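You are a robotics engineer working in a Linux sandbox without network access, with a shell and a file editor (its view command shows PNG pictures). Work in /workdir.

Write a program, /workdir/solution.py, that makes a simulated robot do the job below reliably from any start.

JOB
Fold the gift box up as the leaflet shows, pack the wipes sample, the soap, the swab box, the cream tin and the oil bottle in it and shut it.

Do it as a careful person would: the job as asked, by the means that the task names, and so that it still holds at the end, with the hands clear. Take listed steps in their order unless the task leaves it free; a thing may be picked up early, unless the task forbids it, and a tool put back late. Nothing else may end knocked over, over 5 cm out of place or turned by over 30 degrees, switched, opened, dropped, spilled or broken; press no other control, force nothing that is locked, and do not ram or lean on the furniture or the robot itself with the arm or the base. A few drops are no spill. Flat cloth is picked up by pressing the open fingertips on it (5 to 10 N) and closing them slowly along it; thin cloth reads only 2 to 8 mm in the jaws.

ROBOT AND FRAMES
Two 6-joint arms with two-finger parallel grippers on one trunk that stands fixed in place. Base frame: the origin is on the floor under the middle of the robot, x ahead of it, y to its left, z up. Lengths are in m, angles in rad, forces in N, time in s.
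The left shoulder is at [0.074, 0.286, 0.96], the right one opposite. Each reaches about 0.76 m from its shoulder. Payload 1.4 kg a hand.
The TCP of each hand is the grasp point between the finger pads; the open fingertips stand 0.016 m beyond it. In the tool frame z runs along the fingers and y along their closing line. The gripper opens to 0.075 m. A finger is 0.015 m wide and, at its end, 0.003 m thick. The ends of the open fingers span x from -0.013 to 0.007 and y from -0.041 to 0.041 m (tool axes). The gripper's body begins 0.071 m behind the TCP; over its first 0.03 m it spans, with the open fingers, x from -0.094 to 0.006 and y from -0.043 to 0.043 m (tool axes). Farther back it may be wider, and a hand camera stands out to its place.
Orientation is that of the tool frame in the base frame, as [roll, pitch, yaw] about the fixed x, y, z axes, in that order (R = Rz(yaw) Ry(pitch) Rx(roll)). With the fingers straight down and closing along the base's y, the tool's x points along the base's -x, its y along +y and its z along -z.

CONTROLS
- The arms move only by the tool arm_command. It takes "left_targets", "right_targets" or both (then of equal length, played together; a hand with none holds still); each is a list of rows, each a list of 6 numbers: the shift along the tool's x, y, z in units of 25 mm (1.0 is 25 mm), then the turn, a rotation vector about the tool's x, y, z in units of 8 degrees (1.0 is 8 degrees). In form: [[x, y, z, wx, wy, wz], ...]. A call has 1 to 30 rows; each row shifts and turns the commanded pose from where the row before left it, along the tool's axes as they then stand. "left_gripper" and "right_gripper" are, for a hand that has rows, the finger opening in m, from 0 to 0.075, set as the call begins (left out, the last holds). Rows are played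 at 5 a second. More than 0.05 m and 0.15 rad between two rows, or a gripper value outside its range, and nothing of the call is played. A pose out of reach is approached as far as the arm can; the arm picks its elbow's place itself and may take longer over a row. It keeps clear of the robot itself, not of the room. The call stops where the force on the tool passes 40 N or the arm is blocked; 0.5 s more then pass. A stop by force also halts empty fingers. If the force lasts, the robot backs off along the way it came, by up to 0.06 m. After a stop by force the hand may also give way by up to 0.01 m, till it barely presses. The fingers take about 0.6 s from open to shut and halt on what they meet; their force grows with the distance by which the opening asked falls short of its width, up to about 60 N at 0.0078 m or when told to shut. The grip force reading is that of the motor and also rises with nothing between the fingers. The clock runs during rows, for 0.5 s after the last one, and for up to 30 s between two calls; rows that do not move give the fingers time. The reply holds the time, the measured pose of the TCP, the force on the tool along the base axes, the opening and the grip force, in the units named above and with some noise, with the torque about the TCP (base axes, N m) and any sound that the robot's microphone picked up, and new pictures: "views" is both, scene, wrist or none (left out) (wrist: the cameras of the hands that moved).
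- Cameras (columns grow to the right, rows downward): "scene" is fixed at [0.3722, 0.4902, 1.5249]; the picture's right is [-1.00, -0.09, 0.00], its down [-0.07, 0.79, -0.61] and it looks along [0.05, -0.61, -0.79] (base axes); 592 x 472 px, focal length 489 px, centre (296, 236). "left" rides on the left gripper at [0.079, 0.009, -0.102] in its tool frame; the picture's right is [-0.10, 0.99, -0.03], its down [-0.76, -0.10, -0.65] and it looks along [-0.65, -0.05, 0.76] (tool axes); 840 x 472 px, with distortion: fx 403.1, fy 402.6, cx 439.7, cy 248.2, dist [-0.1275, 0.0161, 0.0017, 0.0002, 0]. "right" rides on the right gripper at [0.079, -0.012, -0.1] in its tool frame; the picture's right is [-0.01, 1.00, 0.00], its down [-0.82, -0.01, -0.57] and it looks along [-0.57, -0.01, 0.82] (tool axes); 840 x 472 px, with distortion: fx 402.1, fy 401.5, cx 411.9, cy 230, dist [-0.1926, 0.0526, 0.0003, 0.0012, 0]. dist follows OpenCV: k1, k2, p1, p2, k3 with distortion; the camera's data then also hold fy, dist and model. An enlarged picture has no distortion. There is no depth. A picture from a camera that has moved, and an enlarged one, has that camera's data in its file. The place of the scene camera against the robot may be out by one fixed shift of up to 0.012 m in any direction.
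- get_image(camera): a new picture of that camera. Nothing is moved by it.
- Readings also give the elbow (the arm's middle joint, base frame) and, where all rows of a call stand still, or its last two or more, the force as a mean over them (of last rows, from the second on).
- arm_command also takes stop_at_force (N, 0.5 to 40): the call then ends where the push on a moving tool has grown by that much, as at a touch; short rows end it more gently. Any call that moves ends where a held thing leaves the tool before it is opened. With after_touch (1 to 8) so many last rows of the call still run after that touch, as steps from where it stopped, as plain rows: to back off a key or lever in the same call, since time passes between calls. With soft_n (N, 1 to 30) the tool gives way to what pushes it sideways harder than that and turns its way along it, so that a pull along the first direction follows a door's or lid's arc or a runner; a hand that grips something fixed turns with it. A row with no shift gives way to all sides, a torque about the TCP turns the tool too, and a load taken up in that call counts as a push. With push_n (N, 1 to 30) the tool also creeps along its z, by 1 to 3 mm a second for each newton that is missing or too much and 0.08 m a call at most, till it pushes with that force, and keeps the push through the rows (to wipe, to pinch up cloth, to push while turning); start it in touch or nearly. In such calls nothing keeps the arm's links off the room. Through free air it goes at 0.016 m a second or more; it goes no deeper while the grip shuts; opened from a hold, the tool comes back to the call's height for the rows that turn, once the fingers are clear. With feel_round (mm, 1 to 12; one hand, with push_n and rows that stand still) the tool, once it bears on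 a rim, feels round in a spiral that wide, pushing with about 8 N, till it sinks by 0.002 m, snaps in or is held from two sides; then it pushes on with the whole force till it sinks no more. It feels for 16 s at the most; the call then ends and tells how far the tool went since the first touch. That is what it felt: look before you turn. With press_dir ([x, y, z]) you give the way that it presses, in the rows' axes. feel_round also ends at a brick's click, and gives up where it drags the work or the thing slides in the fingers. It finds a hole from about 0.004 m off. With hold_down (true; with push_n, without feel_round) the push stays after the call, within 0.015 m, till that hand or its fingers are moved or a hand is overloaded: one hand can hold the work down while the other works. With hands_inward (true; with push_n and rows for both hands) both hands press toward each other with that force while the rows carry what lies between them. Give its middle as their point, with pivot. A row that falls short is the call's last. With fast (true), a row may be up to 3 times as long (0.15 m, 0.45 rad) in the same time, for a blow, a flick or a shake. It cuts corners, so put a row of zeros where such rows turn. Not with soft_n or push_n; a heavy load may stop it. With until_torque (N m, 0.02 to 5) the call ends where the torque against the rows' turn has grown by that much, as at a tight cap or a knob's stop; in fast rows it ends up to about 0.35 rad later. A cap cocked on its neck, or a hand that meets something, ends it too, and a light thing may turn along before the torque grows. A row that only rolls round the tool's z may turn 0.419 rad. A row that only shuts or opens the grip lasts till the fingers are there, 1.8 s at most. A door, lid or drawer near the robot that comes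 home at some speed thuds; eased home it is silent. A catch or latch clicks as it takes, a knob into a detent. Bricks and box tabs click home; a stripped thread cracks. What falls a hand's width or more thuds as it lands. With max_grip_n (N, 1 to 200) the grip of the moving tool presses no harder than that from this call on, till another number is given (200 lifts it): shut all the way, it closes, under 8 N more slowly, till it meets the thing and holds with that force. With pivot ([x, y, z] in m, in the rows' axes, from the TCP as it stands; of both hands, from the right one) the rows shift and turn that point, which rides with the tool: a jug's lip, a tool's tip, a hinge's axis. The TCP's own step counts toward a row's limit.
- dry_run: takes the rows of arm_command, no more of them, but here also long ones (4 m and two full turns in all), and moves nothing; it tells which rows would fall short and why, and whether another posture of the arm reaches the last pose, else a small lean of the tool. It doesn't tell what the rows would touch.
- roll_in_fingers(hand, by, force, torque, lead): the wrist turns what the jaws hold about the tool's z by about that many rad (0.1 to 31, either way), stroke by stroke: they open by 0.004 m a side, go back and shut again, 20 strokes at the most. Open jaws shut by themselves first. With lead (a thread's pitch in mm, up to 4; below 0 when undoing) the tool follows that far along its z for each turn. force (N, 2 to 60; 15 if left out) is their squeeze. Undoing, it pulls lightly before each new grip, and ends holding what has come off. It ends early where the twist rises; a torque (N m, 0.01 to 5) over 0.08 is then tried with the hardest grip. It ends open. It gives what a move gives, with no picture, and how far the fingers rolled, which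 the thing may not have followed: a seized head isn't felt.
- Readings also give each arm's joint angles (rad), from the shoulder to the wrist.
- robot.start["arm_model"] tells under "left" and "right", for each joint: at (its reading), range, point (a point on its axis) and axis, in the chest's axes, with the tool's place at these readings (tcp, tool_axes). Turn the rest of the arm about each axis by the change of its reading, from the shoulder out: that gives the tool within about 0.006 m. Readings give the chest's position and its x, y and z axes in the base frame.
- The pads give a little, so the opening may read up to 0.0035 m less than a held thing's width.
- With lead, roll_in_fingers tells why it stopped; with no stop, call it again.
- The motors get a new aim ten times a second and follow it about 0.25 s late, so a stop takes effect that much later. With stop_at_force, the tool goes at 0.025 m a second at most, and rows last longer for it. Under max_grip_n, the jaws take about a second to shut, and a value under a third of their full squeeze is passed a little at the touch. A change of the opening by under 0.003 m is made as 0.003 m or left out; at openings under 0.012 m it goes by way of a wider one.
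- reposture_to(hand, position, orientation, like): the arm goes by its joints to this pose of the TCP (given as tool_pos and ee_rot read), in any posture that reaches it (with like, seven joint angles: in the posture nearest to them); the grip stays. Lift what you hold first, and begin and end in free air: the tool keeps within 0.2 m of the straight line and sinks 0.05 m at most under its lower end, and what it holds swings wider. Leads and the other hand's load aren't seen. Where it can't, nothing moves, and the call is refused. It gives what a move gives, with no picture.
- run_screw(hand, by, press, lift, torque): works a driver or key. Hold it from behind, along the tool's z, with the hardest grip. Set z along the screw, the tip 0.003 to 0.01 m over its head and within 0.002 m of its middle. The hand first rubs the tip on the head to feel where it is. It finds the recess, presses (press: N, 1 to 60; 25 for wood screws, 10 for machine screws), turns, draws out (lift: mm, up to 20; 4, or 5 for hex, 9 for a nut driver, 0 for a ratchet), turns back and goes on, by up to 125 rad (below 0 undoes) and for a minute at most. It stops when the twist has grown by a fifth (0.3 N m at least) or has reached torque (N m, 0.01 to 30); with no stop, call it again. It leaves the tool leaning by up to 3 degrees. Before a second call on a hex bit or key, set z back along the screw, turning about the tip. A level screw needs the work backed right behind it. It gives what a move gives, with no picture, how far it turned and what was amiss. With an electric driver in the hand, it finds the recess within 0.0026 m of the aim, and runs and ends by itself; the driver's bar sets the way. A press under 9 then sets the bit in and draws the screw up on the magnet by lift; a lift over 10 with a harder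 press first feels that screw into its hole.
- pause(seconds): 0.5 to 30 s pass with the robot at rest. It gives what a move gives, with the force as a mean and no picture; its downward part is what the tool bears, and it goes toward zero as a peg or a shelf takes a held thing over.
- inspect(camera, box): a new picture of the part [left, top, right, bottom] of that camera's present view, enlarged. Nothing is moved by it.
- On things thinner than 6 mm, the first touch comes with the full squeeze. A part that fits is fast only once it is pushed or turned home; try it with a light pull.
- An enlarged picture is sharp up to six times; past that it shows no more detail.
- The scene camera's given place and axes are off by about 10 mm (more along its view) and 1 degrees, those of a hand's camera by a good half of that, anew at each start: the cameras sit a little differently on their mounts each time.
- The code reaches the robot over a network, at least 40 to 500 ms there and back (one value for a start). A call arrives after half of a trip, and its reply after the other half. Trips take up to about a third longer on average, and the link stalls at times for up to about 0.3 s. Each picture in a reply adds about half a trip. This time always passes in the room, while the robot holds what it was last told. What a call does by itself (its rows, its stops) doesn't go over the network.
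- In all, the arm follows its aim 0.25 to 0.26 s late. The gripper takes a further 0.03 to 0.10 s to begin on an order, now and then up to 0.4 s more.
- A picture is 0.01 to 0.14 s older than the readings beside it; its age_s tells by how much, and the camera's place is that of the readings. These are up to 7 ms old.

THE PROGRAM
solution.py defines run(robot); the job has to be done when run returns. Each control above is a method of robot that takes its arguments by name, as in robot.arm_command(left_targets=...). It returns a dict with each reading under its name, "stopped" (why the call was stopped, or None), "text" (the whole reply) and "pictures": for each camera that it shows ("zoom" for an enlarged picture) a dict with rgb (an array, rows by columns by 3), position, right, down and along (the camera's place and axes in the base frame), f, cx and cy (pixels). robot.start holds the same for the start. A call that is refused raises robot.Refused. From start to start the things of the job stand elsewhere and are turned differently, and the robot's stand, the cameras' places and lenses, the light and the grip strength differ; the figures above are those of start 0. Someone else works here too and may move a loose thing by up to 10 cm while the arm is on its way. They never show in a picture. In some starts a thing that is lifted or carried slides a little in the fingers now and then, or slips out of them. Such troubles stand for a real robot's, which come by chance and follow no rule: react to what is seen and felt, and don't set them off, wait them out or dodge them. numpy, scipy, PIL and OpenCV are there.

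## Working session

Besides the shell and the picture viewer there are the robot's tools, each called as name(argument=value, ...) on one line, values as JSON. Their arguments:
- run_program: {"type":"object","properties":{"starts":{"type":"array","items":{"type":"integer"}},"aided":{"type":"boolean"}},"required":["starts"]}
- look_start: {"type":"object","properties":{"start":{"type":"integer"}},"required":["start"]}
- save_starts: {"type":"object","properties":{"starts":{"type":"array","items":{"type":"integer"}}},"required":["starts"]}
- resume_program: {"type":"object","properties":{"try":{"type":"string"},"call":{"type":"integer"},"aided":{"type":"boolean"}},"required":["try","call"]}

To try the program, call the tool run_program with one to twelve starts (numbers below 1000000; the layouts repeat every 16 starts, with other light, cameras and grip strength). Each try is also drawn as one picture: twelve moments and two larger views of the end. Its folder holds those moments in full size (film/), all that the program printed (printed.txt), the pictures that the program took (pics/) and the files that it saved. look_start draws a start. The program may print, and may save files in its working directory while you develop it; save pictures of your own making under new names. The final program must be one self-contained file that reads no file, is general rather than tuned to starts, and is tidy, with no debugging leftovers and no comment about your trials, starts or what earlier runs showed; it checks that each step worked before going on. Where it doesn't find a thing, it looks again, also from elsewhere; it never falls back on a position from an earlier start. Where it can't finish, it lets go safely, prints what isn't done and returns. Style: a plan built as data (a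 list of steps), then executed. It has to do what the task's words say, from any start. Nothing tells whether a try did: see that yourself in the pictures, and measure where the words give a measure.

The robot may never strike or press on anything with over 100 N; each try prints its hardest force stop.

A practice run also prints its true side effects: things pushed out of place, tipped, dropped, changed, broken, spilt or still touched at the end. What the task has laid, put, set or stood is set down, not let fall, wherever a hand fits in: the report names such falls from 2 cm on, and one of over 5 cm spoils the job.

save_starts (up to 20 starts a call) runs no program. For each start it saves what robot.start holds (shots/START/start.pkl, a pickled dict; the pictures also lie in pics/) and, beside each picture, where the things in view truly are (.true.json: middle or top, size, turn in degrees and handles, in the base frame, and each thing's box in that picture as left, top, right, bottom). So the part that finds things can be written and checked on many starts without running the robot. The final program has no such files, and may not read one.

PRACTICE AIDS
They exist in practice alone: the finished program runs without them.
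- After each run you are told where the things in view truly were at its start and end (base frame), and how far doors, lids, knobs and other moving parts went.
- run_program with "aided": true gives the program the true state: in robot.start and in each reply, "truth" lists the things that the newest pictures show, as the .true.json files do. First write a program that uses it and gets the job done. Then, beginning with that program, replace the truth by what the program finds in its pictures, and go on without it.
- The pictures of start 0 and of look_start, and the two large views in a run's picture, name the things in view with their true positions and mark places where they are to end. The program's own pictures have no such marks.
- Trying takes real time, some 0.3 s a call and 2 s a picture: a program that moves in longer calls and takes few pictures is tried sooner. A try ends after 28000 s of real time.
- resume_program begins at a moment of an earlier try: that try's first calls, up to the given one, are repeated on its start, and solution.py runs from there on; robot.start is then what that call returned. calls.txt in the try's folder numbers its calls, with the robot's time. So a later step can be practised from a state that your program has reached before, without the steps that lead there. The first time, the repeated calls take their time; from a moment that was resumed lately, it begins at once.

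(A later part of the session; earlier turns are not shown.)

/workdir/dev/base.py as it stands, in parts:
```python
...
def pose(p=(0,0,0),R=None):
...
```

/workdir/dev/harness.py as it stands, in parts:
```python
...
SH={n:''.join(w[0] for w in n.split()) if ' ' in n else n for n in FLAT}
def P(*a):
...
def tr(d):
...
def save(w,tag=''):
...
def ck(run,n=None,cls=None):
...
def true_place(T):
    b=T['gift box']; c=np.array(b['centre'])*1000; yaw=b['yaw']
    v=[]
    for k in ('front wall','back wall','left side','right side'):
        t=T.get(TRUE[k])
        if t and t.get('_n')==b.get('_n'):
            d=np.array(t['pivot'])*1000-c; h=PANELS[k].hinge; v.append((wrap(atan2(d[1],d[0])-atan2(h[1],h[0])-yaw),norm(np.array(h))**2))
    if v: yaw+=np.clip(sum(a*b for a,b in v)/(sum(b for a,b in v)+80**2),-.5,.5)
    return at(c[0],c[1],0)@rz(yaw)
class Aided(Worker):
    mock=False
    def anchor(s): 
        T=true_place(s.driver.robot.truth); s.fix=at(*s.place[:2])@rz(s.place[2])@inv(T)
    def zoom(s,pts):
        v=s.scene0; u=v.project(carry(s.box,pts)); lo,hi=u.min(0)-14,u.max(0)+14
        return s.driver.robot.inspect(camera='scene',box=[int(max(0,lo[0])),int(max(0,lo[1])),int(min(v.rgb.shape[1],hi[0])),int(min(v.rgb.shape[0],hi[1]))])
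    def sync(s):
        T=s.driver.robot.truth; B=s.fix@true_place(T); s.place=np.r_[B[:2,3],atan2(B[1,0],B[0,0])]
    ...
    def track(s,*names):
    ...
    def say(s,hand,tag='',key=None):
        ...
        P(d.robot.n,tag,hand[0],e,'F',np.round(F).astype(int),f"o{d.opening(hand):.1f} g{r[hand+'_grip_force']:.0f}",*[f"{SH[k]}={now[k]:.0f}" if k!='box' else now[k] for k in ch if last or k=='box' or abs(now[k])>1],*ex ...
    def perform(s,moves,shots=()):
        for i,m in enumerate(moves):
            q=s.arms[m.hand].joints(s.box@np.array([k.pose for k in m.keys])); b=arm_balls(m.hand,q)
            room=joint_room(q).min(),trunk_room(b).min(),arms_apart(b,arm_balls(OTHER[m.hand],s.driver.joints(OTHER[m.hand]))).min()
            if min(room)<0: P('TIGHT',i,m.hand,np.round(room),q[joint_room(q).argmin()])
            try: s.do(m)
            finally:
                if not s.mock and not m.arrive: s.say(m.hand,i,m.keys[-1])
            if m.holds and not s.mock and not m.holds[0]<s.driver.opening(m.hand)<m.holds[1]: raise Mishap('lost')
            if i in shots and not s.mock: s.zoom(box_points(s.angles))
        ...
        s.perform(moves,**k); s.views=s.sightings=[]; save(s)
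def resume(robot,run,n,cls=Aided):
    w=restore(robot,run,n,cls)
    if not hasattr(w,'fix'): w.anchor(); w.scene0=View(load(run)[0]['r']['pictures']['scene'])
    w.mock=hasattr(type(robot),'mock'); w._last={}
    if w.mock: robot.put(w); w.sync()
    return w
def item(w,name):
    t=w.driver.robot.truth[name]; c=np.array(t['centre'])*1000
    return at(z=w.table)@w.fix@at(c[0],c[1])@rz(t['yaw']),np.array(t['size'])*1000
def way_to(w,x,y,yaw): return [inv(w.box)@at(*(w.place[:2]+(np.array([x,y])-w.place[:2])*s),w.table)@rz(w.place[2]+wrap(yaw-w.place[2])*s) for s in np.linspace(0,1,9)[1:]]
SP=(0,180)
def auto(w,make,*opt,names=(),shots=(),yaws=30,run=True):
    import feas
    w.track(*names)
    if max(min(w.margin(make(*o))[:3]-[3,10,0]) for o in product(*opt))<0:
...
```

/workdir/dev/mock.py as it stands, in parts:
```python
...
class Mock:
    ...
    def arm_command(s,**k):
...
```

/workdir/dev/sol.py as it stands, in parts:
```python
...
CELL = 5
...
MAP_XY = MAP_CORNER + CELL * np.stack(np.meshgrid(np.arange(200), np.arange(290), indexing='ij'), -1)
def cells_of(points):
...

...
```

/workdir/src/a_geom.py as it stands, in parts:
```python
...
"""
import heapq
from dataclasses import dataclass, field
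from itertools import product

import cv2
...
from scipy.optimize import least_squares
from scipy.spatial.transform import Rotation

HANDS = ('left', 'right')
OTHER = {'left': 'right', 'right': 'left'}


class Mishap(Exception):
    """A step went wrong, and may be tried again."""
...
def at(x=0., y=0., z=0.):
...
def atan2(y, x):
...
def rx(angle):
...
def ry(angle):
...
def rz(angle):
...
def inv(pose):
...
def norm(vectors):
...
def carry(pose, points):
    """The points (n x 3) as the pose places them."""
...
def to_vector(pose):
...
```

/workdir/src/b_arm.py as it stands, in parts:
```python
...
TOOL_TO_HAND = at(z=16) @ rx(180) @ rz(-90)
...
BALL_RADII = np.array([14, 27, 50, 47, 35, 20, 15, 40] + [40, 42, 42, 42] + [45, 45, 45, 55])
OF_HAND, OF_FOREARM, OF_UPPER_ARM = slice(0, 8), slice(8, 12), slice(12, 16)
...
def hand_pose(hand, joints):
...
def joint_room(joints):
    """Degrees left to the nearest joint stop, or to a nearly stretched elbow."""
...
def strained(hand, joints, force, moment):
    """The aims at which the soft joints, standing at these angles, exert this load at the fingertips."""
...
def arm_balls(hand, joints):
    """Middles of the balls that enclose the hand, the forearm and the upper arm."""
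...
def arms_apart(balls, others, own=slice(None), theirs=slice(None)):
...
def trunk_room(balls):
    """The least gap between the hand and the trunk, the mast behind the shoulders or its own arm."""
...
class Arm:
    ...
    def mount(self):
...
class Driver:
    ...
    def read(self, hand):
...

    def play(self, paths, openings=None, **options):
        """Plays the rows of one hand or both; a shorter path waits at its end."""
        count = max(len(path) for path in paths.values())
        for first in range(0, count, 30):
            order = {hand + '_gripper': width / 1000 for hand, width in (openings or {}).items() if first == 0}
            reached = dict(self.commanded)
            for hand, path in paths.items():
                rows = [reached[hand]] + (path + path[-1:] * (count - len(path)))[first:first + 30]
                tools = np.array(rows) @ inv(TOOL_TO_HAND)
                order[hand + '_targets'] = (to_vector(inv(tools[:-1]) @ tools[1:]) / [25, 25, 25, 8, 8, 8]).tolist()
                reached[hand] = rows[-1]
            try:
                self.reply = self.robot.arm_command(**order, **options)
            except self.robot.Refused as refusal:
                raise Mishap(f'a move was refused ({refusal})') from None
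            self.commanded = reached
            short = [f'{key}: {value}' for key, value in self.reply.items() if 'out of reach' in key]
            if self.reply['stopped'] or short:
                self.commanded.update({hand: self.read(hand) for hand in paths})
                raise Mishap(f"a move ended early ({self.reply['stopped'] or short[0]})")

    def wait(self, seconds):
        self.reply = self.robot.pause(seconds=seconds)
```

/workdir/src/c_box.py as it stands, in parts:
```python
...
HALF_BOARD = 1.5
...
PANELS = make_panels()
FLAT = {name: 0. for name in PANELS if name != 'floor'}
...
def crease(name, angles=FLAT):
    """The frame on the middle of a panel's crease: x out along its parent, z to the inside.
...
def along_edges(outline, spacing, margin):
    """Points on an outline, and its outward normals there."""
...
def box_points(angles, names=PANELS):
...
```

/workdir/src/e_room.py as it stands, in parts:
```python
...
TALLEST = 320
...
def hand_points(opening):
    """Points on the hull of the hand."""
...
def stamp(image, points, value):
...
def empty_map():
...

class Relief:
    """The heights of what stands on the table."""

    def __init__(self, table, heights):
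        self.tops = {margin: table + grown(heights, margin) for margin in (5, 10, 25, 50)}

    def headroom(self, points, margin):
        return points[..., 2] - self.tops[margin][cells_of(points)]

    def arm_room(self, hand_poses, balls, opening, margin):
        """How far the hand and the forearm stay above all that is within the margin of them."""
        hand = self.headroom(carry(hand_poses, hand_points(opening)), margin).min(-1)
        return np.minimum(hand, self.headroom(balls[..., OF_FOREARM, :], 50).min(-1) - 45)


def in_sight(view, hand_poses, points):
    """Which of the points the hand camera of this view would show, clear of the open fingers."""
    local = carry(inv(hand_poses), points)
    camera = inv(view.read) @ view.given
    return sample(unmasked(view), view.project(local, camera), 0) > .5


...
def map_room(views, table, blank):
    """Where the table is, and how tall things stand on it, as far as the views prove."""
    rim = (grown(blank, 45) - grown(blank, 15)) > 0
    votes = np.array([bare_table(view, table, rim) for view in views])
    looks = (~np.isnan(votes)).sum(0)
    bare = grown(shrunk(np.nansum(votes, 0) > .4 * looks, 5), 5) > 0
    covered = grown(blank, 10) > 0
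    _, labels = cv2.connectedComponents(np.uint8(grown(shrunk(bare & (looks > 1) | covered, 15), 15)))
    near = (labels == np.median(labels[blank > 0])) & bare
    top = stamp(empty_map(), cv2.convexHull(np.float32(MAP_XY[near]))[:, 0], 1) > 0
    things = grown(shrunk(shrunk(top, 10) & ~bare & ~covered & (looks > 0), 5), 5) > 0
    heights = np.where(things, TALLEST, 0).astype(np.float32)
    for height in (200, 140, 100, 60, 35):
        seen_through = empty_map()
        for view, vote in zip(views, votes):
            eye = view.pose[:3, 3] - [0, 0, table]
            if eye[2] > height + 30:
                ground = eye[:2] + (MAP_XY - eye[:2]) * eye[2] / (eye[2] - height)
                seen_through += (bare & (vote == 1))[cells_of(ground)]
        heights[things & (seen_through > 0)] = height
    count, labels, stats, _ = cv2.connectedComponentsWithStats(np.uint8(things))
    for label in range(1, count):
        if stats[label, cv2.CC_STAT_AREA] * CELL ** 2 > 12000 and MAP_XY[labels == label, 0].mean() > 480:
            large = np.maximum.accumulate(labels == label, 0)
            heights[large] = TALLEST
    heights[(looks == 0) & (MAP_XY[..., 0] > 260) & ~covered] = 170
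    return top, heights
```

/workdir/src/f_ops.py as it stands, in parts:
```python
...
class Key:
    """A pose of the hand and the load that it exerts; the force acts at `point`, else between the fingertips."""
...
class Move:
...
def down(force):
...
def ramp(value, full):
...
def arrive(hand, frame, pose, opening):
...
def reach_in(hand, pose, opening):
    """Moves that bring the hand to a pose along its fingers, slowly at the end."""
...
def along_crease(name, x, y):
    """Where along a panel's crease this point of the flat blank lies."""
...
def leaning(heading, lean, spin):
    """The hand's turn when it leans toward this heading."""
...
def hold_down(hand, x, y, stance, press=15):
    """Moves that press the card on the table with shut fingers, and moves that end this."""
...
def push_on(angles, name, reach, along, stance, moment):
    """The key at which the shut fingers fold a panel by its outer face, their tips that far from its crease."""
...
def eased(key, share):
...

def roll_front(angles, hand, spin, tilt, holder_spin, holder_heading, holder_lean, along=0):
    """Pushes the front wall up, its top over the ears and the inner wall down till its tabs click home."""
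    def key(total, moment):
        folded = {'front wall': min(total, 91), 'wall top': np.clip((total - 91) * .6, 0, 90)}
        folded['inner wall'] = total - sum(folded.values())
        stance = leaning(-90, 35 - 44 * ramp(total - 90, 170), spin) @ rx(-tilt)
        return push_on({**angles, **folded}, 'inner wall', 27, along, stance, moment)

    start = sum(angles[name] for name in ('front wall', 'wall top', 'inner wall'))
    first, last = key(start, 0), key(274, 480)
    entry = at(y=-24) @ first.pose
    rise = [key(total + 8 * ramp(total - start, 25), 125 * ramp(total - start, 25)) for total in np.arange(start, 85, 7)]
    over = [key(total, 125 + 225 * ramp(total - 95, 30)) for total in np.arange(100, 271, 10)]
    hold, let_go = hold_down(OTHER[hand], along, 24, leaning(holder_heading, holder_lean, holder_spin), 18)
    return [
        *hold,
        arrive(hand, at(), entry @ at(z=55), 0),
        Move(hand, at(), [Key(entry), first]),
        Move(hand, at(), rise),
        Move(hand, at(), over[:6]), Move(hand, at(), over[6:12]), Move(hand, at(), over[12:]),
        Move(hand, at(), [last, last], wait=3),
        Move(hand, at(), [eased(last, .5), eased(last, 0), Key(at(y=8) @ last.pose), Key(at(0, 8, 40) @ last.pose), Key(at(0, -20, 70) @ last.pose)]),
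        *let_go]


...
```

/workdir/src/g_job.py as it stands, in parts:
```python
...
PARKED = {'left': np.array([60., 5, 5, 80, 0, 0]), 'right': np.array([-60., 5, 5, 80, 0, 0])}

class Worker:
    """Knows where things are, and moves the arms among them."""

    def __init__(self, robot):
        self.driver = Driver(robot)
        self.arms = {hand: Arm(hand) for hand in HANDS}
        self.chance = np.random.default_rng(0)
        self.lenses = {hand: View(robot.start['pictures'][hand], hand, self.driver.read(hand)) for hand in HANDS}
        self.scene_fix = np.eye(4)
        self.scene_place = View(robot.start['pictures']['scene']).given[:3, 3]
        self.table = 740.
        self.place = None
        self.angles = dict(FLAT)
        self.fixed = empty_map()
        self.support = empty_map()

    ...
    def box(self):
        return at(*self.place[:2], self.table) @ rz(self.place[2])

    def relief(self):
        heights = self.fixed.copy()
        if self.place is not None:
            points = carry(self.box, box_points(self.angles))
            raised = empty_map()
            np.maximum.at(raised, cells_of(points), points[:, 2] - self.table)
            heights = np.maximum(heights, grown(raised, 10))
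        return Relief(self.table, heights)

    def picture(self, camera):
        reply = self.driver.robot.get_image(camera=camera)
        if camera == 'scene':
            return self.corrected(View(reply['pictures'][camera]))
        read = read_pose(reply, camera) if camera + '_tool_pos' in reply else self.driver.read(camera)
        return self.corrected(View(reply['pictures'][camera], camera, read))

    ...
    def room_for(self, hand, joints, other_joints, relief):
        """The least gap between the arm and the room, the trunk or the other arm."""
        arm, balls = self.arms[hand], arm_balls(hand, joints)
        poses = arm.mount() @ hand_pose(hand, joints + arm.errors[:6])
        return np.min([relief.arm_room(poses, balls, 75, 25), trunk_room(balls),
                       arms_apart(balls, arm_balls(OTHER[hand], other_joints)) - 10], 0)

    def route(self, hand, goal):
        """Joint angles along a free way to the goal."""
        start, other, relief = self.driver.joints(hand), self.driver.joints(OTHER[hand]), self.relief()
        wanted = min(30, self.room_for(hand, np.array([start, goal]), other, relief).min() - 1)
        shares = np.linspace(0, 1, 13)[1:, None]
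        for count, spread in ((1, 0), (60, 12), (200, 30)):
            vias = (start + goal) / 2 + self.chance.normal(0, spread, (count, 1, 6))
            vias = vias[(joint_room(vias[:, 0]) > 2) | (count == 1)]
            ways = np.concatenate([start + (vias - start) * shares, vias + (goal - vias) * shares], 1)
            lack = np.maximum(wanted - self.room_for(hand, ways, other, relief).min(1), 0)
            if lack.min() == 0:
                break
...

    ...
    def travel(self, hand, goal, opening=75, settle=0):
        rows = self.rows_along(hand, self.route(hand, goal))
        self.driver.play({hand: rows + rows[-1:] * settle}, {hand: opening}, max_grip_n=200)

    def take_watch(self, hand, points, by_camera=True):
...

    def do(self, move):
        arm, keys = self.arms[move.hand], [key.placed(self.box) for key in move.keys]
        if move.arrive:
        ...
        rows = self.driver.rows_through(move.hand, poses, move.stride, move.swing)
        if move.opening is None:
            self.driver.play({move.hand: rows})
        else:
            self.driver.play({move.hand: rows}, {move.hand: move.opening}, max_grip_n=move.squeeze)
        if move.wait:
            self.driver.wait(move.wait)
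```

```bash
cd /workdir
cat dev/showmap.py; python dev/showmap.py 032_start11 032_start9 032_start4 032_start0; python - <<'E'
import sys; sys.path.insert(0,'/workdir/dev')
from harness import *
w=ck('041_start11',146)
for k,v in w.truth0.items():
    if 'gift box ' not in k: print(k,{a:b for a,b in v.items() if a not in('name','box','_n')})
E
```

```text
import sys; sys.path.insert(0,'/workdir/dev')
from harness import *
def draw(w,T=None):
    im=np.zeros(w.fixed.shape+(3,),np.uint8); im[w.support>0]=(90,110,90)
    h=w.fixed; m=h>0; im[m]=cv2.applyColorMap(np.uint8(np.clip(h/TALLEST,0,1)*255),cv2.COLORMAP_JET)[m]
    im[w.blank_cells()>0]=(200,170,230)
    im=cv2.resize(im,None,fx=2,fy=2,interpolation=cv2.INTER_NEAREST)
    for n,t in (T or {}).items():
        if 'gift' not in n and 'centre' in t:
            c=(np.array(t['centre'][:2])*1000-MAP_CORNER)/CELL*2; cv2.circle(im,(int(c[1]),int(c[0])),3,(255,255,255),-1)
    return np.ascontiguousarray(im[::-1,::-1])
if __name__=='__main__':
    ims=[]
    for r in sys.argv[1:]:
        w=ck(r); im=draw(w,w.truth0); cv2.putText(im,r,(5,15),0,.5,(255,255,255)); ims.append(im)
    while len(ims)%2: ims.append(ims[0]*0)
    cv2.imwrite('/tmp/map.png',np.vstack([np.hstack(ims[i:i+2]) for i in range(0,len(ims),2)]))
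gift box {'centre': [0.354, 0.173, 0.733], 'size': [0.243, 0.128, 0.003], 'yaw': -3.0, 'tilt': 0, 'foot_top_z': [0.731, 0.734]}
wipes sample {'centre': [0.37, -0.156, 0.742], 'size': [0.072, 0.052, 0.022], 'yaw': -147.0, 'tilt': 0, 'foot_top_z': [0.731, 0.753]}
soap {'centre': [0.539, -0.197, 0.741], 'size': [0.06, 0.04, 0.02], 'yaw': 61.0, 'tilt': 0, 'foot_top_z': [0.731, 0.751]}
swab box {'centre': [0.269, -0.135, 0.74], 'size': [0.07, 0.034, 0.018], 'yaw': -178.0, 'tilt': 0, 'foot_top_z': [0.731, 0.749]}
cream tin {'centre': [0.5, -0.087, 0.74], 'size': [0.048, 0.048, 0.018], 'yaw': 157.0, 'tilt': 0, 'foot_top_z': [0.731, 0.749]}
oil bottle {'centre': [0.444, -0.236, 0.74], 'size': [0.076, 0.034, 0.018], 'yaw': 0.0, 'tilt': 0, 'foot_top_z': [0.731, 0.749]}
tub nozzle {'centre': [0.412, 0.508, 0.744], 'size': [0.048, 0.048, 0.026], 'yaw': -115.0, 'tilt': 0, 'foot_top_z': [0.731, 0.757]}
wipes roll {'centre': [0.527, 0.606, 0.773], 'size': [0.038, 0.038, 0.083], 'yaw': -105.0, 'tilt': 0, 'foot_top_z': [0.731, 0.814]}
```

View /tmp/map.png

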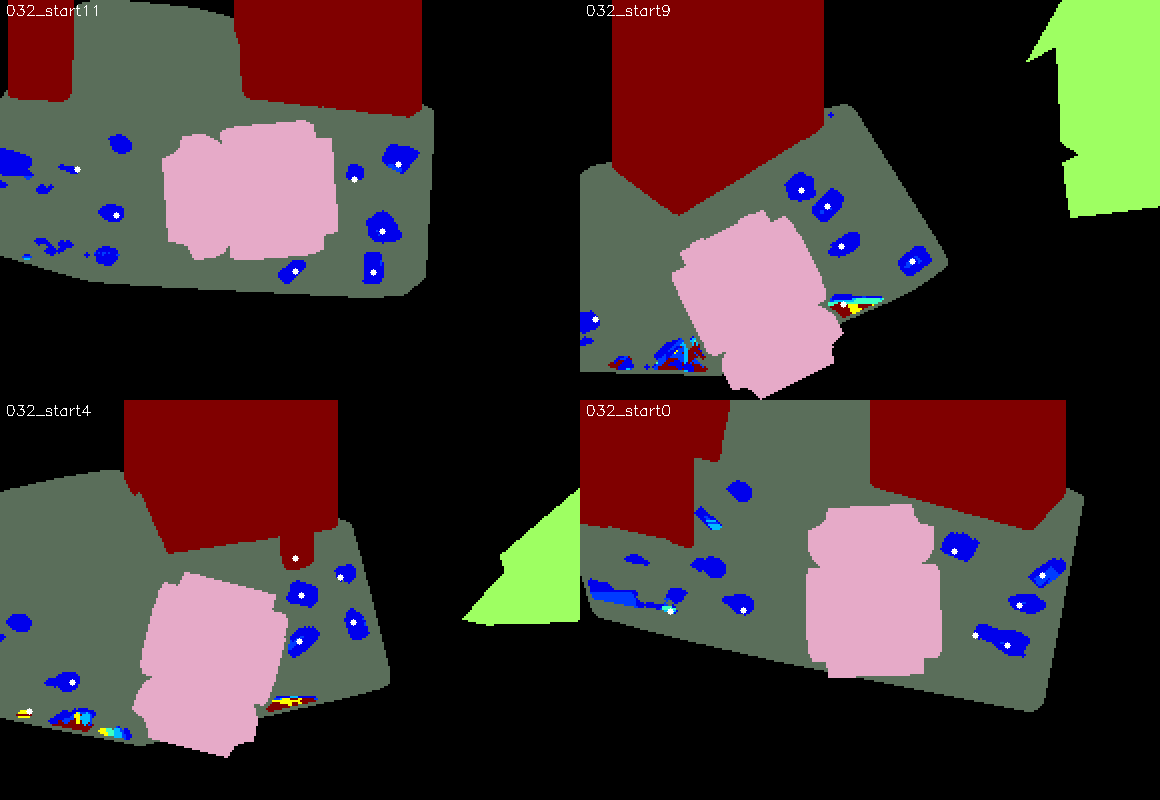

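```bash
cd /workdir && python - <<'E'
s=open('src/e_room.py').read()
old=s[s.index("class Relief:"):s.index("def in_sight")]
new='''def distance_to(mask):
    return np.minimum(cv2.distanceTransform(np.uint8(~mask), cv2.DIST_L2, 3), 99) * CELL


class Relief:
    """Tells how far points are from the things that stand on the table."""

    def __init__(self, table, heights):
        beside = np.array([distance_to(heights > z) for z in range(0, 400, 10)]) ** 2
        squares = np.minimum(beside, 80 ** 2)
        for layers in range(1, 9):
            np.minimum(squares[layers:], beside[:-layers] + (10 * layers - 10) ** 2, out=squares[layers:])
        self.table, self.gaps = table, np.sqrt(squares)

    def gap(self, points):
        layer = np.clip((points[..., 2] - self.table) // 10, 0, len(self.gaps) - 1).astype(int)
        return self.gaps[(layer, *cells_of(points))]


'''
s=s.replace(old,new)
s=s.replace("    return top, heights","    return distance_to(~top) - distance_to(top), heights")
open('src/e_room.py','w').write(s)

s=open('src/g_job.py').read()
old=s[s.index("    def relief(self):"):s.index("    def picture(")]
new='''    def on_table(self, places):
        return at(places[..., 0], places[..., 1], self.table) @ rz(places[..., 2])

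    def gift_heights(self, but=None):
        heights = empty_map()
        for name, place in self.loose.items():
            if name != but:
                stamp(heights, carry(self.on_table(place), GIFTS[name].corners), GIFTS[name].size[2])
        return heights

    def relief(self, but=None):
        heights = np.maximum(self.fixed, self.gift_heights(but))
        if self.place is not None:
            points = carry(self.box, box_points(self.angles))
            raised = empty_map()
            np.maximum.at(raised, cells_of(points), points[:, 2] - self.table)
            heights = np.maximum(heights, cv2.morphologyEx(raised, cv2.MORPH_CLOSE, np.ones((5, 5))))
        return Relief(self.table, heights)

'''
s=s.replace(old,new)
s=s.replace("        return at(*self.place[:2], self.table) @ rz(self.place[2])\n","        return self.on_table(self.place)\n")
s=s.replace("        self.fixed = empty_map()\n","        self.loose = {}\n        self.fixed = empty_map()\n",1)
old=s[s.index("        poses = arm.mount() @ hand_pose(hand, joints + arm.errors[:6])"):s.index("    def route(")]
new='''        hull = carry(arm.mount() @ hand_pose(hand, joints + arm.errors[:6]), LADEN_HAND)
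        return np.min([relief.gap(hull).min(-1) - 8, hull[..., 2].min(-1) - self.table,
                       relief.gap(balls[..., OF_FOREARM, :]).min(-1) - 45, trunk_room(balls),
                       arms_apart(balls, arm_balls(OTHER[hand], other_joints)) - 10], 0)

'''
s=s.replace(old,new)
s=s.replace("""        self.driver.play({hand: rows + rows[-1:] * settle}, {hand: opening}, max_grip_n=200)
""","""        self.driver.play(hand, rows + rows[-1:] * settle, opening)
""")
s=s.replace("""        if move.opening is None:
            self.driver.play({move.hand: rows})
        else:
            self.driver.play({move.hand: rows}, {move.hand: move.opening}, max_grip_n=move.squeeze)
""","""        self.driver.play(move.hand, rows, move.opening, move.squeeze)
""")
s=s.replace("\n\nclass Worker:","LADEN_HAND = np.r_[hand_points(75), [[0, -38, 0], [0, 0, 0], [0, 38, 0]]]\n\n\nclass Worker:")
open('src/g_job.py','w').write(s)

s=open('src/b_arm.py').read()
old=s[s.index("    def play(self, paths"):s.index("    def wait(self")]
new='''    def play(self, hand, rows, opening=None, squeeze=200):
        """Plays the rows of a hand; without an opening its grip stays as it is."""
        grip = {} if opening is None else {hand + '_gripper': min(opening, 75) / 1000, 'max_grip_n': squeeze}
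        for first in range(0, len(rows), 30):
            poses = np.array([self.commanded[hand], *rows[first:first + 30]])
            tools = poses @ inv(TOOL_TO_HAND)
            targets = (to_vector(inv(tools[:-1]) @ tools[1:]) / [25, 25, 25, 8, 8, 8]).tolist()
            try:
                self.reply = self.robot.arm_command(**{hand + '_targets': targets}, **grip)
            except self.robot.Refused as refusal:
                raise Mishap(f'a move was refused ({refusal})') from None
            self.commanded[hand], grip = poses[-1], {}
            short = [f'{key}: {value}' for key, value in self.reply.items() if 'out of reach' in key]
            if self.reply['stopped'] or short:
                self.commanded[hand] = self.read(hand)
                raise Mishap(f"a move ended early ({self.reply['stopped'] or short[0]})")

'''
s=s.replace(old,new)
open('src/b_arm.py','w').write(s)

s=open('src/c_box.py').read()
s+='''

def hangs_on(name, root):
    return name is not None and (name == root or hangs_on(PANELS[name].parent, root))


@dataclass
class Gift:
    size: tuple
    slot: tuple

    @property
    def corners(self):
        return np.array([[-1, -1, 0], [1, -1, 0], [1, 1, 0], [-1, 1, 0]]) * self.size / 2

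    def gap(self, points):
        """How far these points, given in its own frame, are from it."""
        return norm(np.maximum(np.abs(points) - np.multiply(self.size, [.5, .5, 1]), 0))


GIFTS = {
    'wipes sample': Gift((72, 52, 22), (-76, 4, 90)),
    'soap': Gift((60, 40, 20), (-8, -20, 0)),
    'swab box': Gift((70, 34, 18), (-5, 32, 0)),
    'cream tin': Gift((48, 48, 18), (74, 27, 90)),
    'oil bottle': Gift((76, 34, 18), (68, -23, 0)),
}
'''
open('src/c_box.py','w').write(s)
E
cat > src/h_plan.py <<'E'
# ---------------------------------------------------------------- finding a way

@dataclass
class Ways:
    """The ways to do a knack: moves from `work` and, if there are any, one of the `holds` by the other hand.

    The knack moves the panel `moved` with all that hangs on it; the panels in `rests` need the table under them.
    """
    work: list
    holds: list = ()
    moved: str = None
    rests: tuple = ()


def variants(knack, *choices):
    return [knack(*choice) for choice in product(*choices)]


def sampled(moves):
    """Keys that stand for the moves, and the hand's hull at each."""
    keys, hulls, opening = [], [], 75
    for move in moves:
        opening = np.mean(move.holds) if move.holds else opening if move.opening is None else move.opening
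        for key in move.keys:
            hull = carry(key.pose, hand_points(opening))
            if not keys or key is move.keys[-1] and np.any(key.force) or norm(hull - hulls[-1]).max() > (
                    12 if key is move.keys[-1] else 50):
                keys.append(key)
                hulls.append(hull)
    return keys, np.array(hulls)


HAND_BLOCKS = np.array([[[0, -44, 150], [43, 50, 63]], [[0, 55, 124], [18, 46, 17]], [[0, -32, 74], [30, 38, 13]]])


def clears_box(moves, points):
    """Whether the body of the hand stays off the table and off these points of the box."""
    keys, hulls = sampled(moves)
    local = carry(inv(np.array([key.pose for key in keys])), points)
    touched = (np.abs(local[:, :, None] - HAND_BLOCKS[:, 0]) < HAND_BLOCKS[:, 1] + 5).all(-1).any()
    return not touched and hulls[:, hand_points(0)[:, 2] > 60, 2].min() > 8


def cheapest_ways(usable, toll):
    """Costs of sliding the box from the first place of a grid to each, and the node before each on the way.

    `usable` tells for each grip at which places it works; the nodes of an added last layer are the box let go.
    """
    nodes = np.arange(usable.size + toll.size).reshape(-1, *toll.shape)
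    gripped, free = nodes[:-1][usable], np.broadcast_to(nodes[-1], usable.shape)[usable]
    links = [(free, gripped, np.full(len(free), 300.)), (gripped, free, np.ones(len(free)))]
    for step in product((-1, 0, 1), (-1, 0, 1), (-1, 0, 1) if toll.shape[2] > 1 else (0,)):
        both = usable & np.roll(usable, step, (1, 2, 3))
        links.append((np.roll(nodes[:-1], step, (1, 2, 3))[both], nodes[:-1][both],
                      np.broadcast_to(toll, both.shape)[both] + 20 * norm(step)))
    starts, ends, costs = (np.concatenate(column) for column in zip(*links))
    graph = csr_matrix((costs, (starts, ends)), (nodes.size, nodes.size))
    totals, before = dijkstra(graph, indices=usable.size, return_predecessors=True)
    return totals[usable.size:], before


class Planner(Worker):
    """Picks the way to do a knack, and first shifts the box or the gifts where there is no room for any."""

    def margins(self, moves, frames, relief):
        """For the moves made in each of the frames: the leeway, roughly in degrees, and the arm's balls."""
        hand, (keys, hulls) = moves[0].hand, sampled(moves)
        joints = self.arms[hand].joints(frames[:, None] @ np.array([key.pose for key in keys]))
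        margin, balls = joint_room(joints).min(1) - 3, np.zeros(joints.shape[:2] + (len(BALL_RADII), 3))
        live = margin > 0
        if live.any():
            turns = np.swapaxes(frames[live, :3, :3], 1, 2)
            aims = strained(hand, joints[live], [key.force for key in keys] @ turns, [key.moment for key in keys] @ turns)
            balls[live] = arm_balls(hand, joints[live])
            margin[live] = np.min([
                margin[live], joint_room(aims).min(1), trunk_room(balls[live]).min(1) / 2 - 5,
                relief.gap(carry(frames[live], hulls.reshape(-1, 3))).min(1) / 2 - 2,
                relief.gap(balls[live][:, :, OF_FOREARM]).min((1, 2)) / 2 - 25], 0)
        return margin, balls

    def best_ways(self, ways, frames, relief):
        """For each frame, the greatest leeway and the moves that have it."""
        still = box_points(self.angles, [name for name in PANELS if not hangs_on(name, ways.moved)])
        holds = [(hold, *self.margins(hold[0], frames, relief)) for hold in ways.holds if clears_box(hold[0], still)]
        found = [(np.full(len(frames), -1.), None)]
        for moves in filter(lambda moves: clears_box(moves, still), ways.work):
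            margin, balls = self.margins(moves, frames, relief)
            if not ways.holds:
                found.append((margin, moves))
            for (hold, let_go), its_margin, its_balls in holds:
                both = np.minimum(margin, its_margin)
                live = both > 0
                if hold[0].hand != moves[0].hand and live.any():
                    apart = np.c_[arms_apart(balls[live], its_balls[live, -1:]), arms_apart(balls[live, 1:2], its_balls[live])]
                    both[live] = np.minimum(both[live], apart.min(1))
                    found.append((both, moves[:2] + hold + moves[2:] + let_go))
        margins = np.array([margin for margin, _ in found])
        footing = self.support[cells_of(carry(frames, box_points(FLAT, ('floor', *ways.rests))))].min(1)
        return np.minimum(margins.max(0), footing / 2 + 6), [found[i][1] for i in margins.argmax(0)]

    def grips(self):
        """Knacks that take hold of the box and slide it along a way, and whether they can turn it."""
        walls = [name for name in ('left side', 'right side') if self.angles[name] > 60]
        if self.angles['inner wall'] > 80:
            walls.append('front wall')
        if walls:
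            return [partial(slide_box, self.angles, *choice) for choice in product(walls, HANDS, SPINS)], True
        return [partial(drag_blank, *choice) for choice in product(HANDS, (-40, 50, 150), (0, 90, 180, 270))], False

    def slide_for(self, ways, relief):
        """Moves that slide the box to or toward a place where one of the ways works, and its poses on the way."""
        grips, turning = self.grips()
        steps = [np.fft.fftfreq(count, 1 / count) * step for count, step in ((27, 20), (41, 20), (36 if turning else 1, 10))]
        places = self.place + np.stack(np.meshgrid(*steps, indexing='ij'), -1)
        free = (np.abs(places[..., :2] - [370, 140]) < [170, 310]).all(-1) | (norm(places - self.place) < 30)
        frames, points = self.on_table(places), box_points(self.angles)
        placed = carry(frames[free], points[::4])
        room = np.min([relief.gap(placed).min(1) - 15, np.where(points[::4, 2] > 70, placed[..., 0] - 205, 99).min(1),
                       self.support[cells_of(carry(frames[free], [points.mean(0), [0, 0, 0]]))].min(1) - 50], 0)
        toll = np.zeros(free.shape)
        toll[free] = 60 * (distance_to(self.gift_heights() > 0)[cells_of(placed)].min(1) < 15) - 5 * np.minimum(room, 0)
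        free[free] = room >= min(0, room[0] - 3)
        grips = [grip for grip in grips if clears_box(grip([at()]), points)]
        usable = np.zeros((len(grips), *free.shape), bool)
        for i, grip in enumerate(grips):
            usable[i][free] = self.margins(grip([at()]), frames[free], relief)[0] > 2
        costs, before = cheapest_ways(usable, toll)
        frames, order = frames.reshape(-1, 4, 4), np.argsort(costs)[1:np.isfinite(costs).sum()]
        node, best = None, np.inf
        for first in range(0, len(order), 250):
            some = order[first:first + 250]
            if costs[some[0]] > best:
                break
            margin = self.best_ways(ways, frames[some], relief)[0]
            rating = np.where(margin > 1.5, costs[some] + 50 * np.maximum(7 - margin, 0), np.inf)
            if rating.min() < best:
                node, best = usable.size + some[rating.argmin()], rating.min()
        if node is None:
            raise Mishap('there is no room for it')
        path = [node]
        while before[path[0]] != usable.size:
            path.insert(0, before[path[0]])
        leg = np.array(path[:np.argmax(np.array(path) >= usable.size)])
        way = frames[leg % free.size]
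        return grips[leg[0] // free.size](list(inv(self.box) @ way)), way

    def make_room(self, points):
        """Puts aside the gifts that lie near these points, and tells whether there were any."""
        near = [name for name, place in self.loose.items() if GIFTS[name].gap(carry(inv(self.on_table(place)), points)).min() < 9]
        for name in near:
            self.put_aside(name, points[points[:, 2] < self.table + 60])
        return bool(near)

    def takes(self, name):
        """The ways to take a gift, each with its leeway."""
        relief, frame = self.relief(but=name), self.on_table(self.loose[name])
        spins = range(0, 360, 30 if GIFTS[name].size[0] == GIFTS[name].size[1] else 180)
        grasps = product(HANDS, spins, (0, -12, 12, -24, 24))
        rated = [(self.margins(take(GIFTS[name], *grasp), frame[None], relief)[0][0], grasp) for grasp in grasps]
        return [grasp for margin, grasp in sorted(rated, key=lambda way: abs(way[1][2]) / 4 - min(way[0], 8)) if margin > 0]

    def put_aside(self, name, keep_off):
        gift, relief = GIFTS[name], self.relief(but=name)
        places = self.chance.uniform([200, -600, -180], [620, 600, 180], (6000, 3))
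        swept = empty_map()
        swept[cells_of(keep_off)] = 1
        places = places[(self.support[cells_of(places)] > 45) & (distance_to(swept > 0)[cells_of(places)] > 65)]
        frames = self.on_table(places)
        clear = relief.gap(carry(frames, np.r_[along_edges(gift.corners[:, :2], 20, 1)[0], [[0, 0, 0]]])).min(1)
        merit = norm(places[:, :2] - [370, 120]) - .5 * norm(places[:, :2] - self.loose[name][:2]) + 4 * np.minimum(clear, 30)
        for grasp in self.takes(name):
            good = (self.margins(put(gift, *grasp), frames, relief)[0] > 5) & (clear > 12)
            if good.any():
                place = places[good][merit[good].argmax()]
                self.perform(take(gift, *grasp), self.on_table(self.loose.pop(name)))
                self.perform(put(gift, *grasp), self.on_table(place))
                self.loose[name] = place
                return
        raise Mishap(f'the {name} is in the way and cannot be put aside')

    def prepare(self, make_ways):
        """The moves of a way that works, once all has been shifted for it."""
        for _ in range(12):
            ways, relief = make_ways(self.angles), Relief(self.table, self.fixed)
            (margin,), (moves,) = self.best_ways(ways, self.box[None], relief)
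            moves, way = (moves, self.box[None]) if margin > 0 else self.slide_for(ways, relief)
            swept = carry(self.box, sampled(moves)[1].reshape(-1, 3))
            if margin <= 0:
                swept = np.r_[swept, carry(way, box_points(self.angles)).reshape(-1, 3)]
            if not self.make_room(swept):
                if margin > 0:
                    return moves
                self.perform(moves, self.box)
                self.place = np.r_[way[-1, :2, 3], atan2(way[-1, 1, 0], way[-1, 0, 0])]
            self.look()
        raise Mishap('the box does not come to a good place')
E
python - <<'E'
s=open('/workdir/src/a_geom.py').read()
s=s.replace("import heapq\nfrom dataclasses import dataclass, field\n","from dataclasses import dataclass\nfrom functools import partial\n")
s=s.replace("from scipy.spatial","from scipy.sparse import csr_matrix\nfrom scipy.sparse.csgraph import dijkstra\nfrom scipy.spatial")
s=s.replace("HANDS = ('left', 'right')\n","HANDS = ('left', 'right')\nSPINS = (0, 180)\n")
open('/workdir/src/a_geom.py','w').write(s)

s=open('/workdir/src/f_ops.py').read()
s=s[:s.index("def roll_front(")]+'''def roll_front(angles, hand, spin, tilt):
    """Pushes the front wall up, its top over the ears and the inner wall down till its tabs click home."""
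    def key(total, moment):
        folded = {'front wall': min(total, 91), 'wall top': np.clip((total - 91) * .6, 0, 90)}
        folded['inner wall'] = total - sum(folded.values())
        stance = leaning(-90, 35 - 44 * ramp(total - 90, 170), spin) @ rx(-tilt)
        return push_on({**angles, **folded}, 'inner wall', 27, 0, stance, moment)

    start = sum(angles[name] for name in ('front wall', 'wall top', 'inner wall'))
    first, last = key(start, 0), key(274, 480)
    entry = at(y=-24) @ first.pose
    rise = [key(total + 8 * ramp(total - start, 25), 125 * ramp(total - start, 25)) for total in np.arange(start, 85, 7)]
    over = [key(total, 125 + 225 * ramp(total - 95, 30)) for total in np.arange(100, 271, 10)]
    away = [Key(at(0, y, z) @ last.pose) for y, z in ((8, 0), (8, 40), (-20, 70))]
    return [
        arrive(hand, at(), entry @ at(z=55), 0),
        Move(hand, at(), [Key(entry), Key(at(y=-6) @ first.pose)]),
        Move(hand, at(), rise),
        Move(hand, at(), over[:6]), Move(hand, at(), over[6:12]), Move(hand, at(), over[12:]),
        Move(hand, at(), [last, last], wait=3),
        Move(hand, at(), [eased(last, .5), eased(last, 0), *away])]


def push_over(angles, name, goal, moment, wait, hand, spin, heading):
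    """Folds a wing or the flap right over while the lid is pressed on the table."""
    flat = {**angles, 'back wall': 0, 'lid': 0}
    along = along_crease(name, 0, 192)
    stance = leaning(heading, 45, spin)
    keys = [push_on({**flat, name: angle}, name, 25, along, stance, moment) for angle in np.linspace(10, goal, 24)]
    keys = [key for key in keys if key.pose[2, 3] > 3]
    first = eased(keys[0], 0)
    entry = at(*rz(heading)[:3, 0] * 55) @ first.pose
    back = [push_on({**flat, name: goal - 60 * ease}, name, 25, along, stance, moment * (1 - ease)) for ease in (.2, .4, .6, .8, 1)]
    return [
        arrive(hand, at(), at(z=60) @ entry, 0),
        Move(hand, at(), [Key(at(z=6) @ entry), Key(at(z=2) @ first.pose)]),
        Move(hand, at(), keys[:7]), Move(hand, at(), keys[7:14]), Move(hand, at(), keys[14:], wait=wait),
        Move(hand, at(), back + [Key(at(*crease(name)[:2, 0] * 12, 0) @ back[-1].pose), Key(at(z=100) @ entry)])]


def slide_box(angles, wall, hand, spin, way):
    """Takes a standing wall from above and slides the box through the poses of the way."""
    grip = crease(wall) @ ry(-max(angles[wall], 88)) @ at(20, 0, 3.4 * (wall == 'front wall')) @ ry(90) @ rz(spin)
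    return [
        *reach_in(hand, grip, 30),
        Move(hand, grip, [Key(at())] * 3, opening=0, squeeze=25, holds=(.8, 14)),
        Move(hand, at(), [Key(pose @ grip) for pose in [*way, way[-1]]], stride=16, swing=4),
        Move(hand, way[-1] @ grip, [Key(at())] * 2 + [Key(at(z=55))], opening=30)]


def drag_blank(hand, y, spin, way):
    """Presses the open fingertips on the flat blank and drags it through the poses of the way."""
    stand = at(0, y, 2 * HALF_BOARD) @ rz(spin)
    pull = 3 * way[-1][:3, 3] / max(norm(way[-1][:3, 3]), 1) + down(6)
    return [
        *reach_in(hand, stand, 75),
        Move(hand, at(), [Key(stand, down(3)), Key(stand, down(6))] + [Key(pose @ stand, pull) for pose in [*way, way[-1]]], stride=12),
        Move(hand, way[-1] @ stand, [Key(at(), down(3)), Key(at()), Key(at(z=55))])]


def take(gift, hand, spin, tilt):
    grasp, width = at(z=5 + abs(tilt) / 9) @ rz(90 + spin) @ rx(-tilt), gift.size[1]
    return [
        *reach_in(hand, grasp, width + 22),
        Move(hand, at(), [Key(grasp)] * 5, opening=0, squeeze=8, holds=(width - 8, width + 5)),
        Move(hand, at(), [Key(at(z=65) @ grasp)], holds=(width - 8, width + 5))]


def put(gift, hand, spin, tilt, frame=at()):
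    grasp, width = at(z=5 + abs(tilt) / 9) @ rz(90 + spin) @ rx(-tilt), gift.size[1]
    return [
        Move(hand, frame, [Key(at(z=65) @ grasp)], holds=(width - 8, width + 5), arrive=True),
        Move(hand, frame, [Key(at(z=z) @ grasp) for z in (30, 18, 9, 4, 1)] + [Key(grasp, down(1.5))]),
        Move(hand, frame, [Key(grasp)] * 3 + [Key(at(z=70) @ grasp)], opening=width + 6)]
'''
open('/workdir/src/f_ops.py','w').write(s)
s=open('/workdir/src/g_job.py').read()
s=s.replace("    def do(self, move):\n        arm, keys = self.arms[move.hand], [key.placed(self.box) for key in move.keys]","    def do(self, move, frame):\n        arm, keys = self.arms[move.hand], [key.placed(frame) for key in move.keys]")
s+='''        if move.holds and not move.holds[0] < self.driver.opening(move.hand) < move.holds[1]:
            raise Mishap('the fingers do not hold what they should')

    def perform(self, moves, frame):
        """Makes the moves, after taking the other arm out of the way of the first hand."""
        hand = moves[0].hand
        poses = frame @ np.array([key.pose for move in moves if move.hand == hand for key in move.keys])
        other = arm_balls(OTHER[hand], self.driver.joints(OTHER[hand]))
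        if arms_apart(arm_balls(hand, self.arms[hand].joints(poses)), other).min() < 60:
            self.travel(OTHER[hand], PARKED[OTHER[hand]])
        for move in moves:
            self.do(move, frame)
'''
open('/workdir/src/g_job.py','w').write(s)

s=open('/workdir/dev/harness.py').read()
s=s.replace("class Aided(Worker):","class Aided(Planner):")
a=s.index("    def perform(s,moves,shots=()):"); b=s.index("def resume(")
s=s[:a]+'''    names=(); shots=()
    def look(s): s.track(*s.names)
    def do(s,m,frame):
        s.i+=1
        if s.mock: m.holds=None
        try: super().do(m,frame)
        finally:
            if not s.mock and not m.arrive: s.say(m.hand,s.i,m.keys[-1].placed(inv(s.box)@frame))
        if s.i in s.shots and not s.mock: s.zoom(box_points(s.angles))
    def perform(s,moves,frame):
        s.i=-1; super().perform(moves,frame)
    def slide_for(s,*a):
        t=time.time(); m,way=super().slide_for(*a); P('slide',m[0].hand,s.place,'->',way[-1,:2,3],round(atan2(way[-1,1,0],way[-1,0,0])),f'{time.time()-t:.0f}s'); return m,way
    def put_aside(s,name,k):
        super().put_aside(name,k); P('aside',name,s.loose[name])
    def knack(s,make,names=(),shots=(),**k):
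        s.names=names; s.look(); moves=s.prepare(make); s.views=s.sightings=[]; save(s,'ready')
        s.shots=shots; s.perform(moves,s.box); s.shots=(); fake(s,**k); s.look(); save(s,tr(s.driver.robot.truth))
'''+s[b:]
s=s.replace("    w.mock=hasattr(type(robot),'mock'); w._last={}\n","""    w.mock=hasattr(type(robot),'mock'); w._last={}
    if not getattr(w,'loose',None) and w.support.max()<=1:
        top=w.support>0; w.support=distance_to(~top)-distance_to(top); w.loose={}
        for n in GIFTS:
            T=item(w,n)[0]; w.loose[n]=np.r_[T[:2,3],atan2(T[1,0],T[0,0])]
        w.fixed[(w.fixed<TALLEST)&(MAP_XY[...,1]<300)]=0
""")
s=s[:s.index("def way_to")]+'''SP=(0,180)
def fake(w,**k):
    if w.mock: w.angles.update({n:k[s] for n,s in SH.items() if s in k})
'''
open('/workdir/dev/harness.py','w').write(s)
E
cd /workdir; dev/build; cat > solution.py <<'E'
import sys; sys.path.insert(0,'/workdir/dev')
from harness import *
def holds(spots,headings,leans,press):
    return variants(lambda h,p,a,l,s:hold_down(h,*p,leaning(a,l,s),press),HANDS,spots,headings,leans,(0,90,180,270))
def run(robot):
    w=resume(robot,'041_start11',146)
    for e in ('left back ear','left front ear'):
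        w.knack(lambda A:Ways(variants(partial(twist_ear,A,e,press=3),HANDS,SP),moved=e),names=(e,'left side'),**{SH[e]:93})
    F=('front wall','wall top','inner wall')
    w.knack(lambda A:Ways(variants(partial(tip_box,A),('left front ear','right front ear'),HANDS,SP,[48]),moved='floor',rests=F),names=F,shots=(3,),fw=23)
    w.knack(lambda A:Ways(variants(partial(roll_front,A),HANDS,SP,(-20,0,20)),holds([(0,24)],(10,50,90,130,170),[38],18),moved='front wall'),names=F,shots=(4,6,8))
E
time timeout 300 python dev/mock.py 11
```

```text
slide left [358.6 173.6  -2.5] -> [398.6 173.6] -3 1s
ck 151 ready t 11.200000000000001
ck 158 box [354 173 733] -3 ls=80 lbe=7 rs=81 rfe=92 rbe=94 t 42.79999999999999
ck 158 ready t 42.79999999999999
ck 166 box [354 173 733] -3 ls=80 lbe=7 rs=81 rfe=92 rbe=94 t 79.2Traceback (most recent call last):
  File "/workdir/dev/mock.py", line 46, in <module>
    m=Mock(int(sys.argv[1]) if len(sys.argv)>1 else 0); runpy.run_path('/workdir/solution.py')['run'](m); print('ok',m.n,'calls',round(m.t),'s')
                                                        ~~~~~~~~~~~~~~~~~~~~~~~~~~~~~~~~~~~~~~~~~~~~~^^^
  File "/workdir/solution.py", line 10, in run
    w.knack(lambda A:Ways(variants(partial(tip_box,A),('left front ear','right front ear'),HANDS,SP,[48]),moved='floor',rests=F),names=F,shots=(3,),fw=23)
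    ~~~~~~~^^^^^^^^^^^^^^^^^^^^^^^^^^^^^^^^^^^^^^^^^^^^^^^^^^^^^^^^^^^^^^^^^^^^^^^^^^^^^^^^^^^^^^^^^^^^^^^^^^^^^^^^^^^^^^^^^^^^^^^^^^^^^^^^^^^^^^^^^^^^^^^
  File "/workdir/dev/harness.py", line 86, in knack
    s.names=names; s.look(); moves=s.prepare(make); s.views=s.sightings=[]; save(s,'ready')
                                   ~~~~~~~~~^^^^^^
  File "/workdir/dev/sol.py", line 1340, in prepare
    (margin,), (moves,) = self.best_ways(ways, self.box[None], relief)
                          ~~~~~~~~~~~~~~^^^^^^^^^^^^^^^^^^^^^^^^^^^^^^
  File "/workdir/dev/sol.py", line 1238, in best_ways
    still = box_points(self.angles, [name for name in PANELS if not hangs_on(name, ways.moved)])
  File "/workdir/dev/sol.py", line 362, in box_points
    return np.concatenate([carry(frames[name], PANEL_POINTS[name]) for name in names])
           ~~~~~~~~~~~~~~^^^^^^^^^^^^^^^^^^^^^^^^^^^^^^^^^^^^^^^^^^^^^^^^^^^^^^^^^^^^^
ValueError: need at least one array to concatenate

real	0m2.504s
user	0m2.129s
sys	0m0.451s
```

```bash
cd /workdir && sed -i "s/moved='floor',//" solution.py && time timeout 300 python dev/mock.py 11
```

```text
slide left [358.6 173.6  -2.5] -> [398.6 173.6] -3 1s
ck 151 ready t 11.200000000000001
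ck 158 box [354 173 733] -3 ls=80 lbe=7 rs=81 rfe=92 rbe=94 t 42.79999999999999
ck 158 ready t 42.79999999999999
ck 166 box [354 173 733] -3 ls=80 lbe=7 rs=81 rfe=92 rbe=94 t 79.2
ck 166 ready t 79.2
ck 174 box [354 173 733] -3 ls=80 lbe=7 rs=81 rfe=92 rbe=94 t 105.2Traceback (most recent call last):
  File "/workdir/dev/mock.py", line 46, in <module>
    m=Mock(int(sys.argv[1]) if len(sys.argv)>1 else 0); runpy.run_path('/workdir/solution.py')['run'](m); print('ok',m.n,'calls',round(m.t),'s')
                                                        ~~~~~~~~~~~~~~~~~~~~~~~~~~~~~~~~~~~~~~~~~~~~~^^^
  File "/workdir/solution.py", line 11, in run
    w.knack(lambda A:Ways(variants(partial(roll_front,A),HANDS,SP,(-20,0,20)),holds([(0,24)],(10,50,90,130,170),[38],18),moved='front wall'),names=F,shots=(4,6,8))
    ~~~~~~~^^^^^^^^^^^^^^^^^^^^^^^^^^^^^^^^^^^^^^^^^^^^^^^^^^^^^^^^^^^^^^^^^^^^^^^^^^^^^^^^^^^^^^^^^^^^^^^^^^^^^^^^^^^^^^^^^^^^^^^^^^^^^^^^^^^^^^^^^^^^^^^^^^^^^^^^
  File "/workdir/dev/harness.py", line 86, in knack
    s.names=names; s.look(); moves=s.prepare(make); s.views=s.sightings=[]; save(s,'ready')
                                   ~~~~~~~~~^^^^^^
  File "/workdir/dev/sol.py", line 1341, in prepare
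    moves, way = (moves, self.box[None]) if margin > 0 else self.slide_for(ways, relief)
                                                            ~~~~~~~~~~~~~~^^^^^^^^^^^^^^
  File "/workdir/dev/harness.py", line 82, in slide_for
    t=time.time(); m,way=super().slide_for(*a); P('slide',m[0].hand,s.place,'->',way[-1,:2,3],round(atan2(way[-1,1,0],way[-1,0,0])),f'{time.time()-t:.0f}s'); return m,way
                         ~~~~~~~~~~~~~~~~~^^^^
  File "/workdir/dev/sol.py", line 1294, in slide_for
    raise Mishap('there is no room for it')
sol.Mishap: there is no room for it

real	0m9.899s
user	0m9.040s
sys	0m0.572s
```

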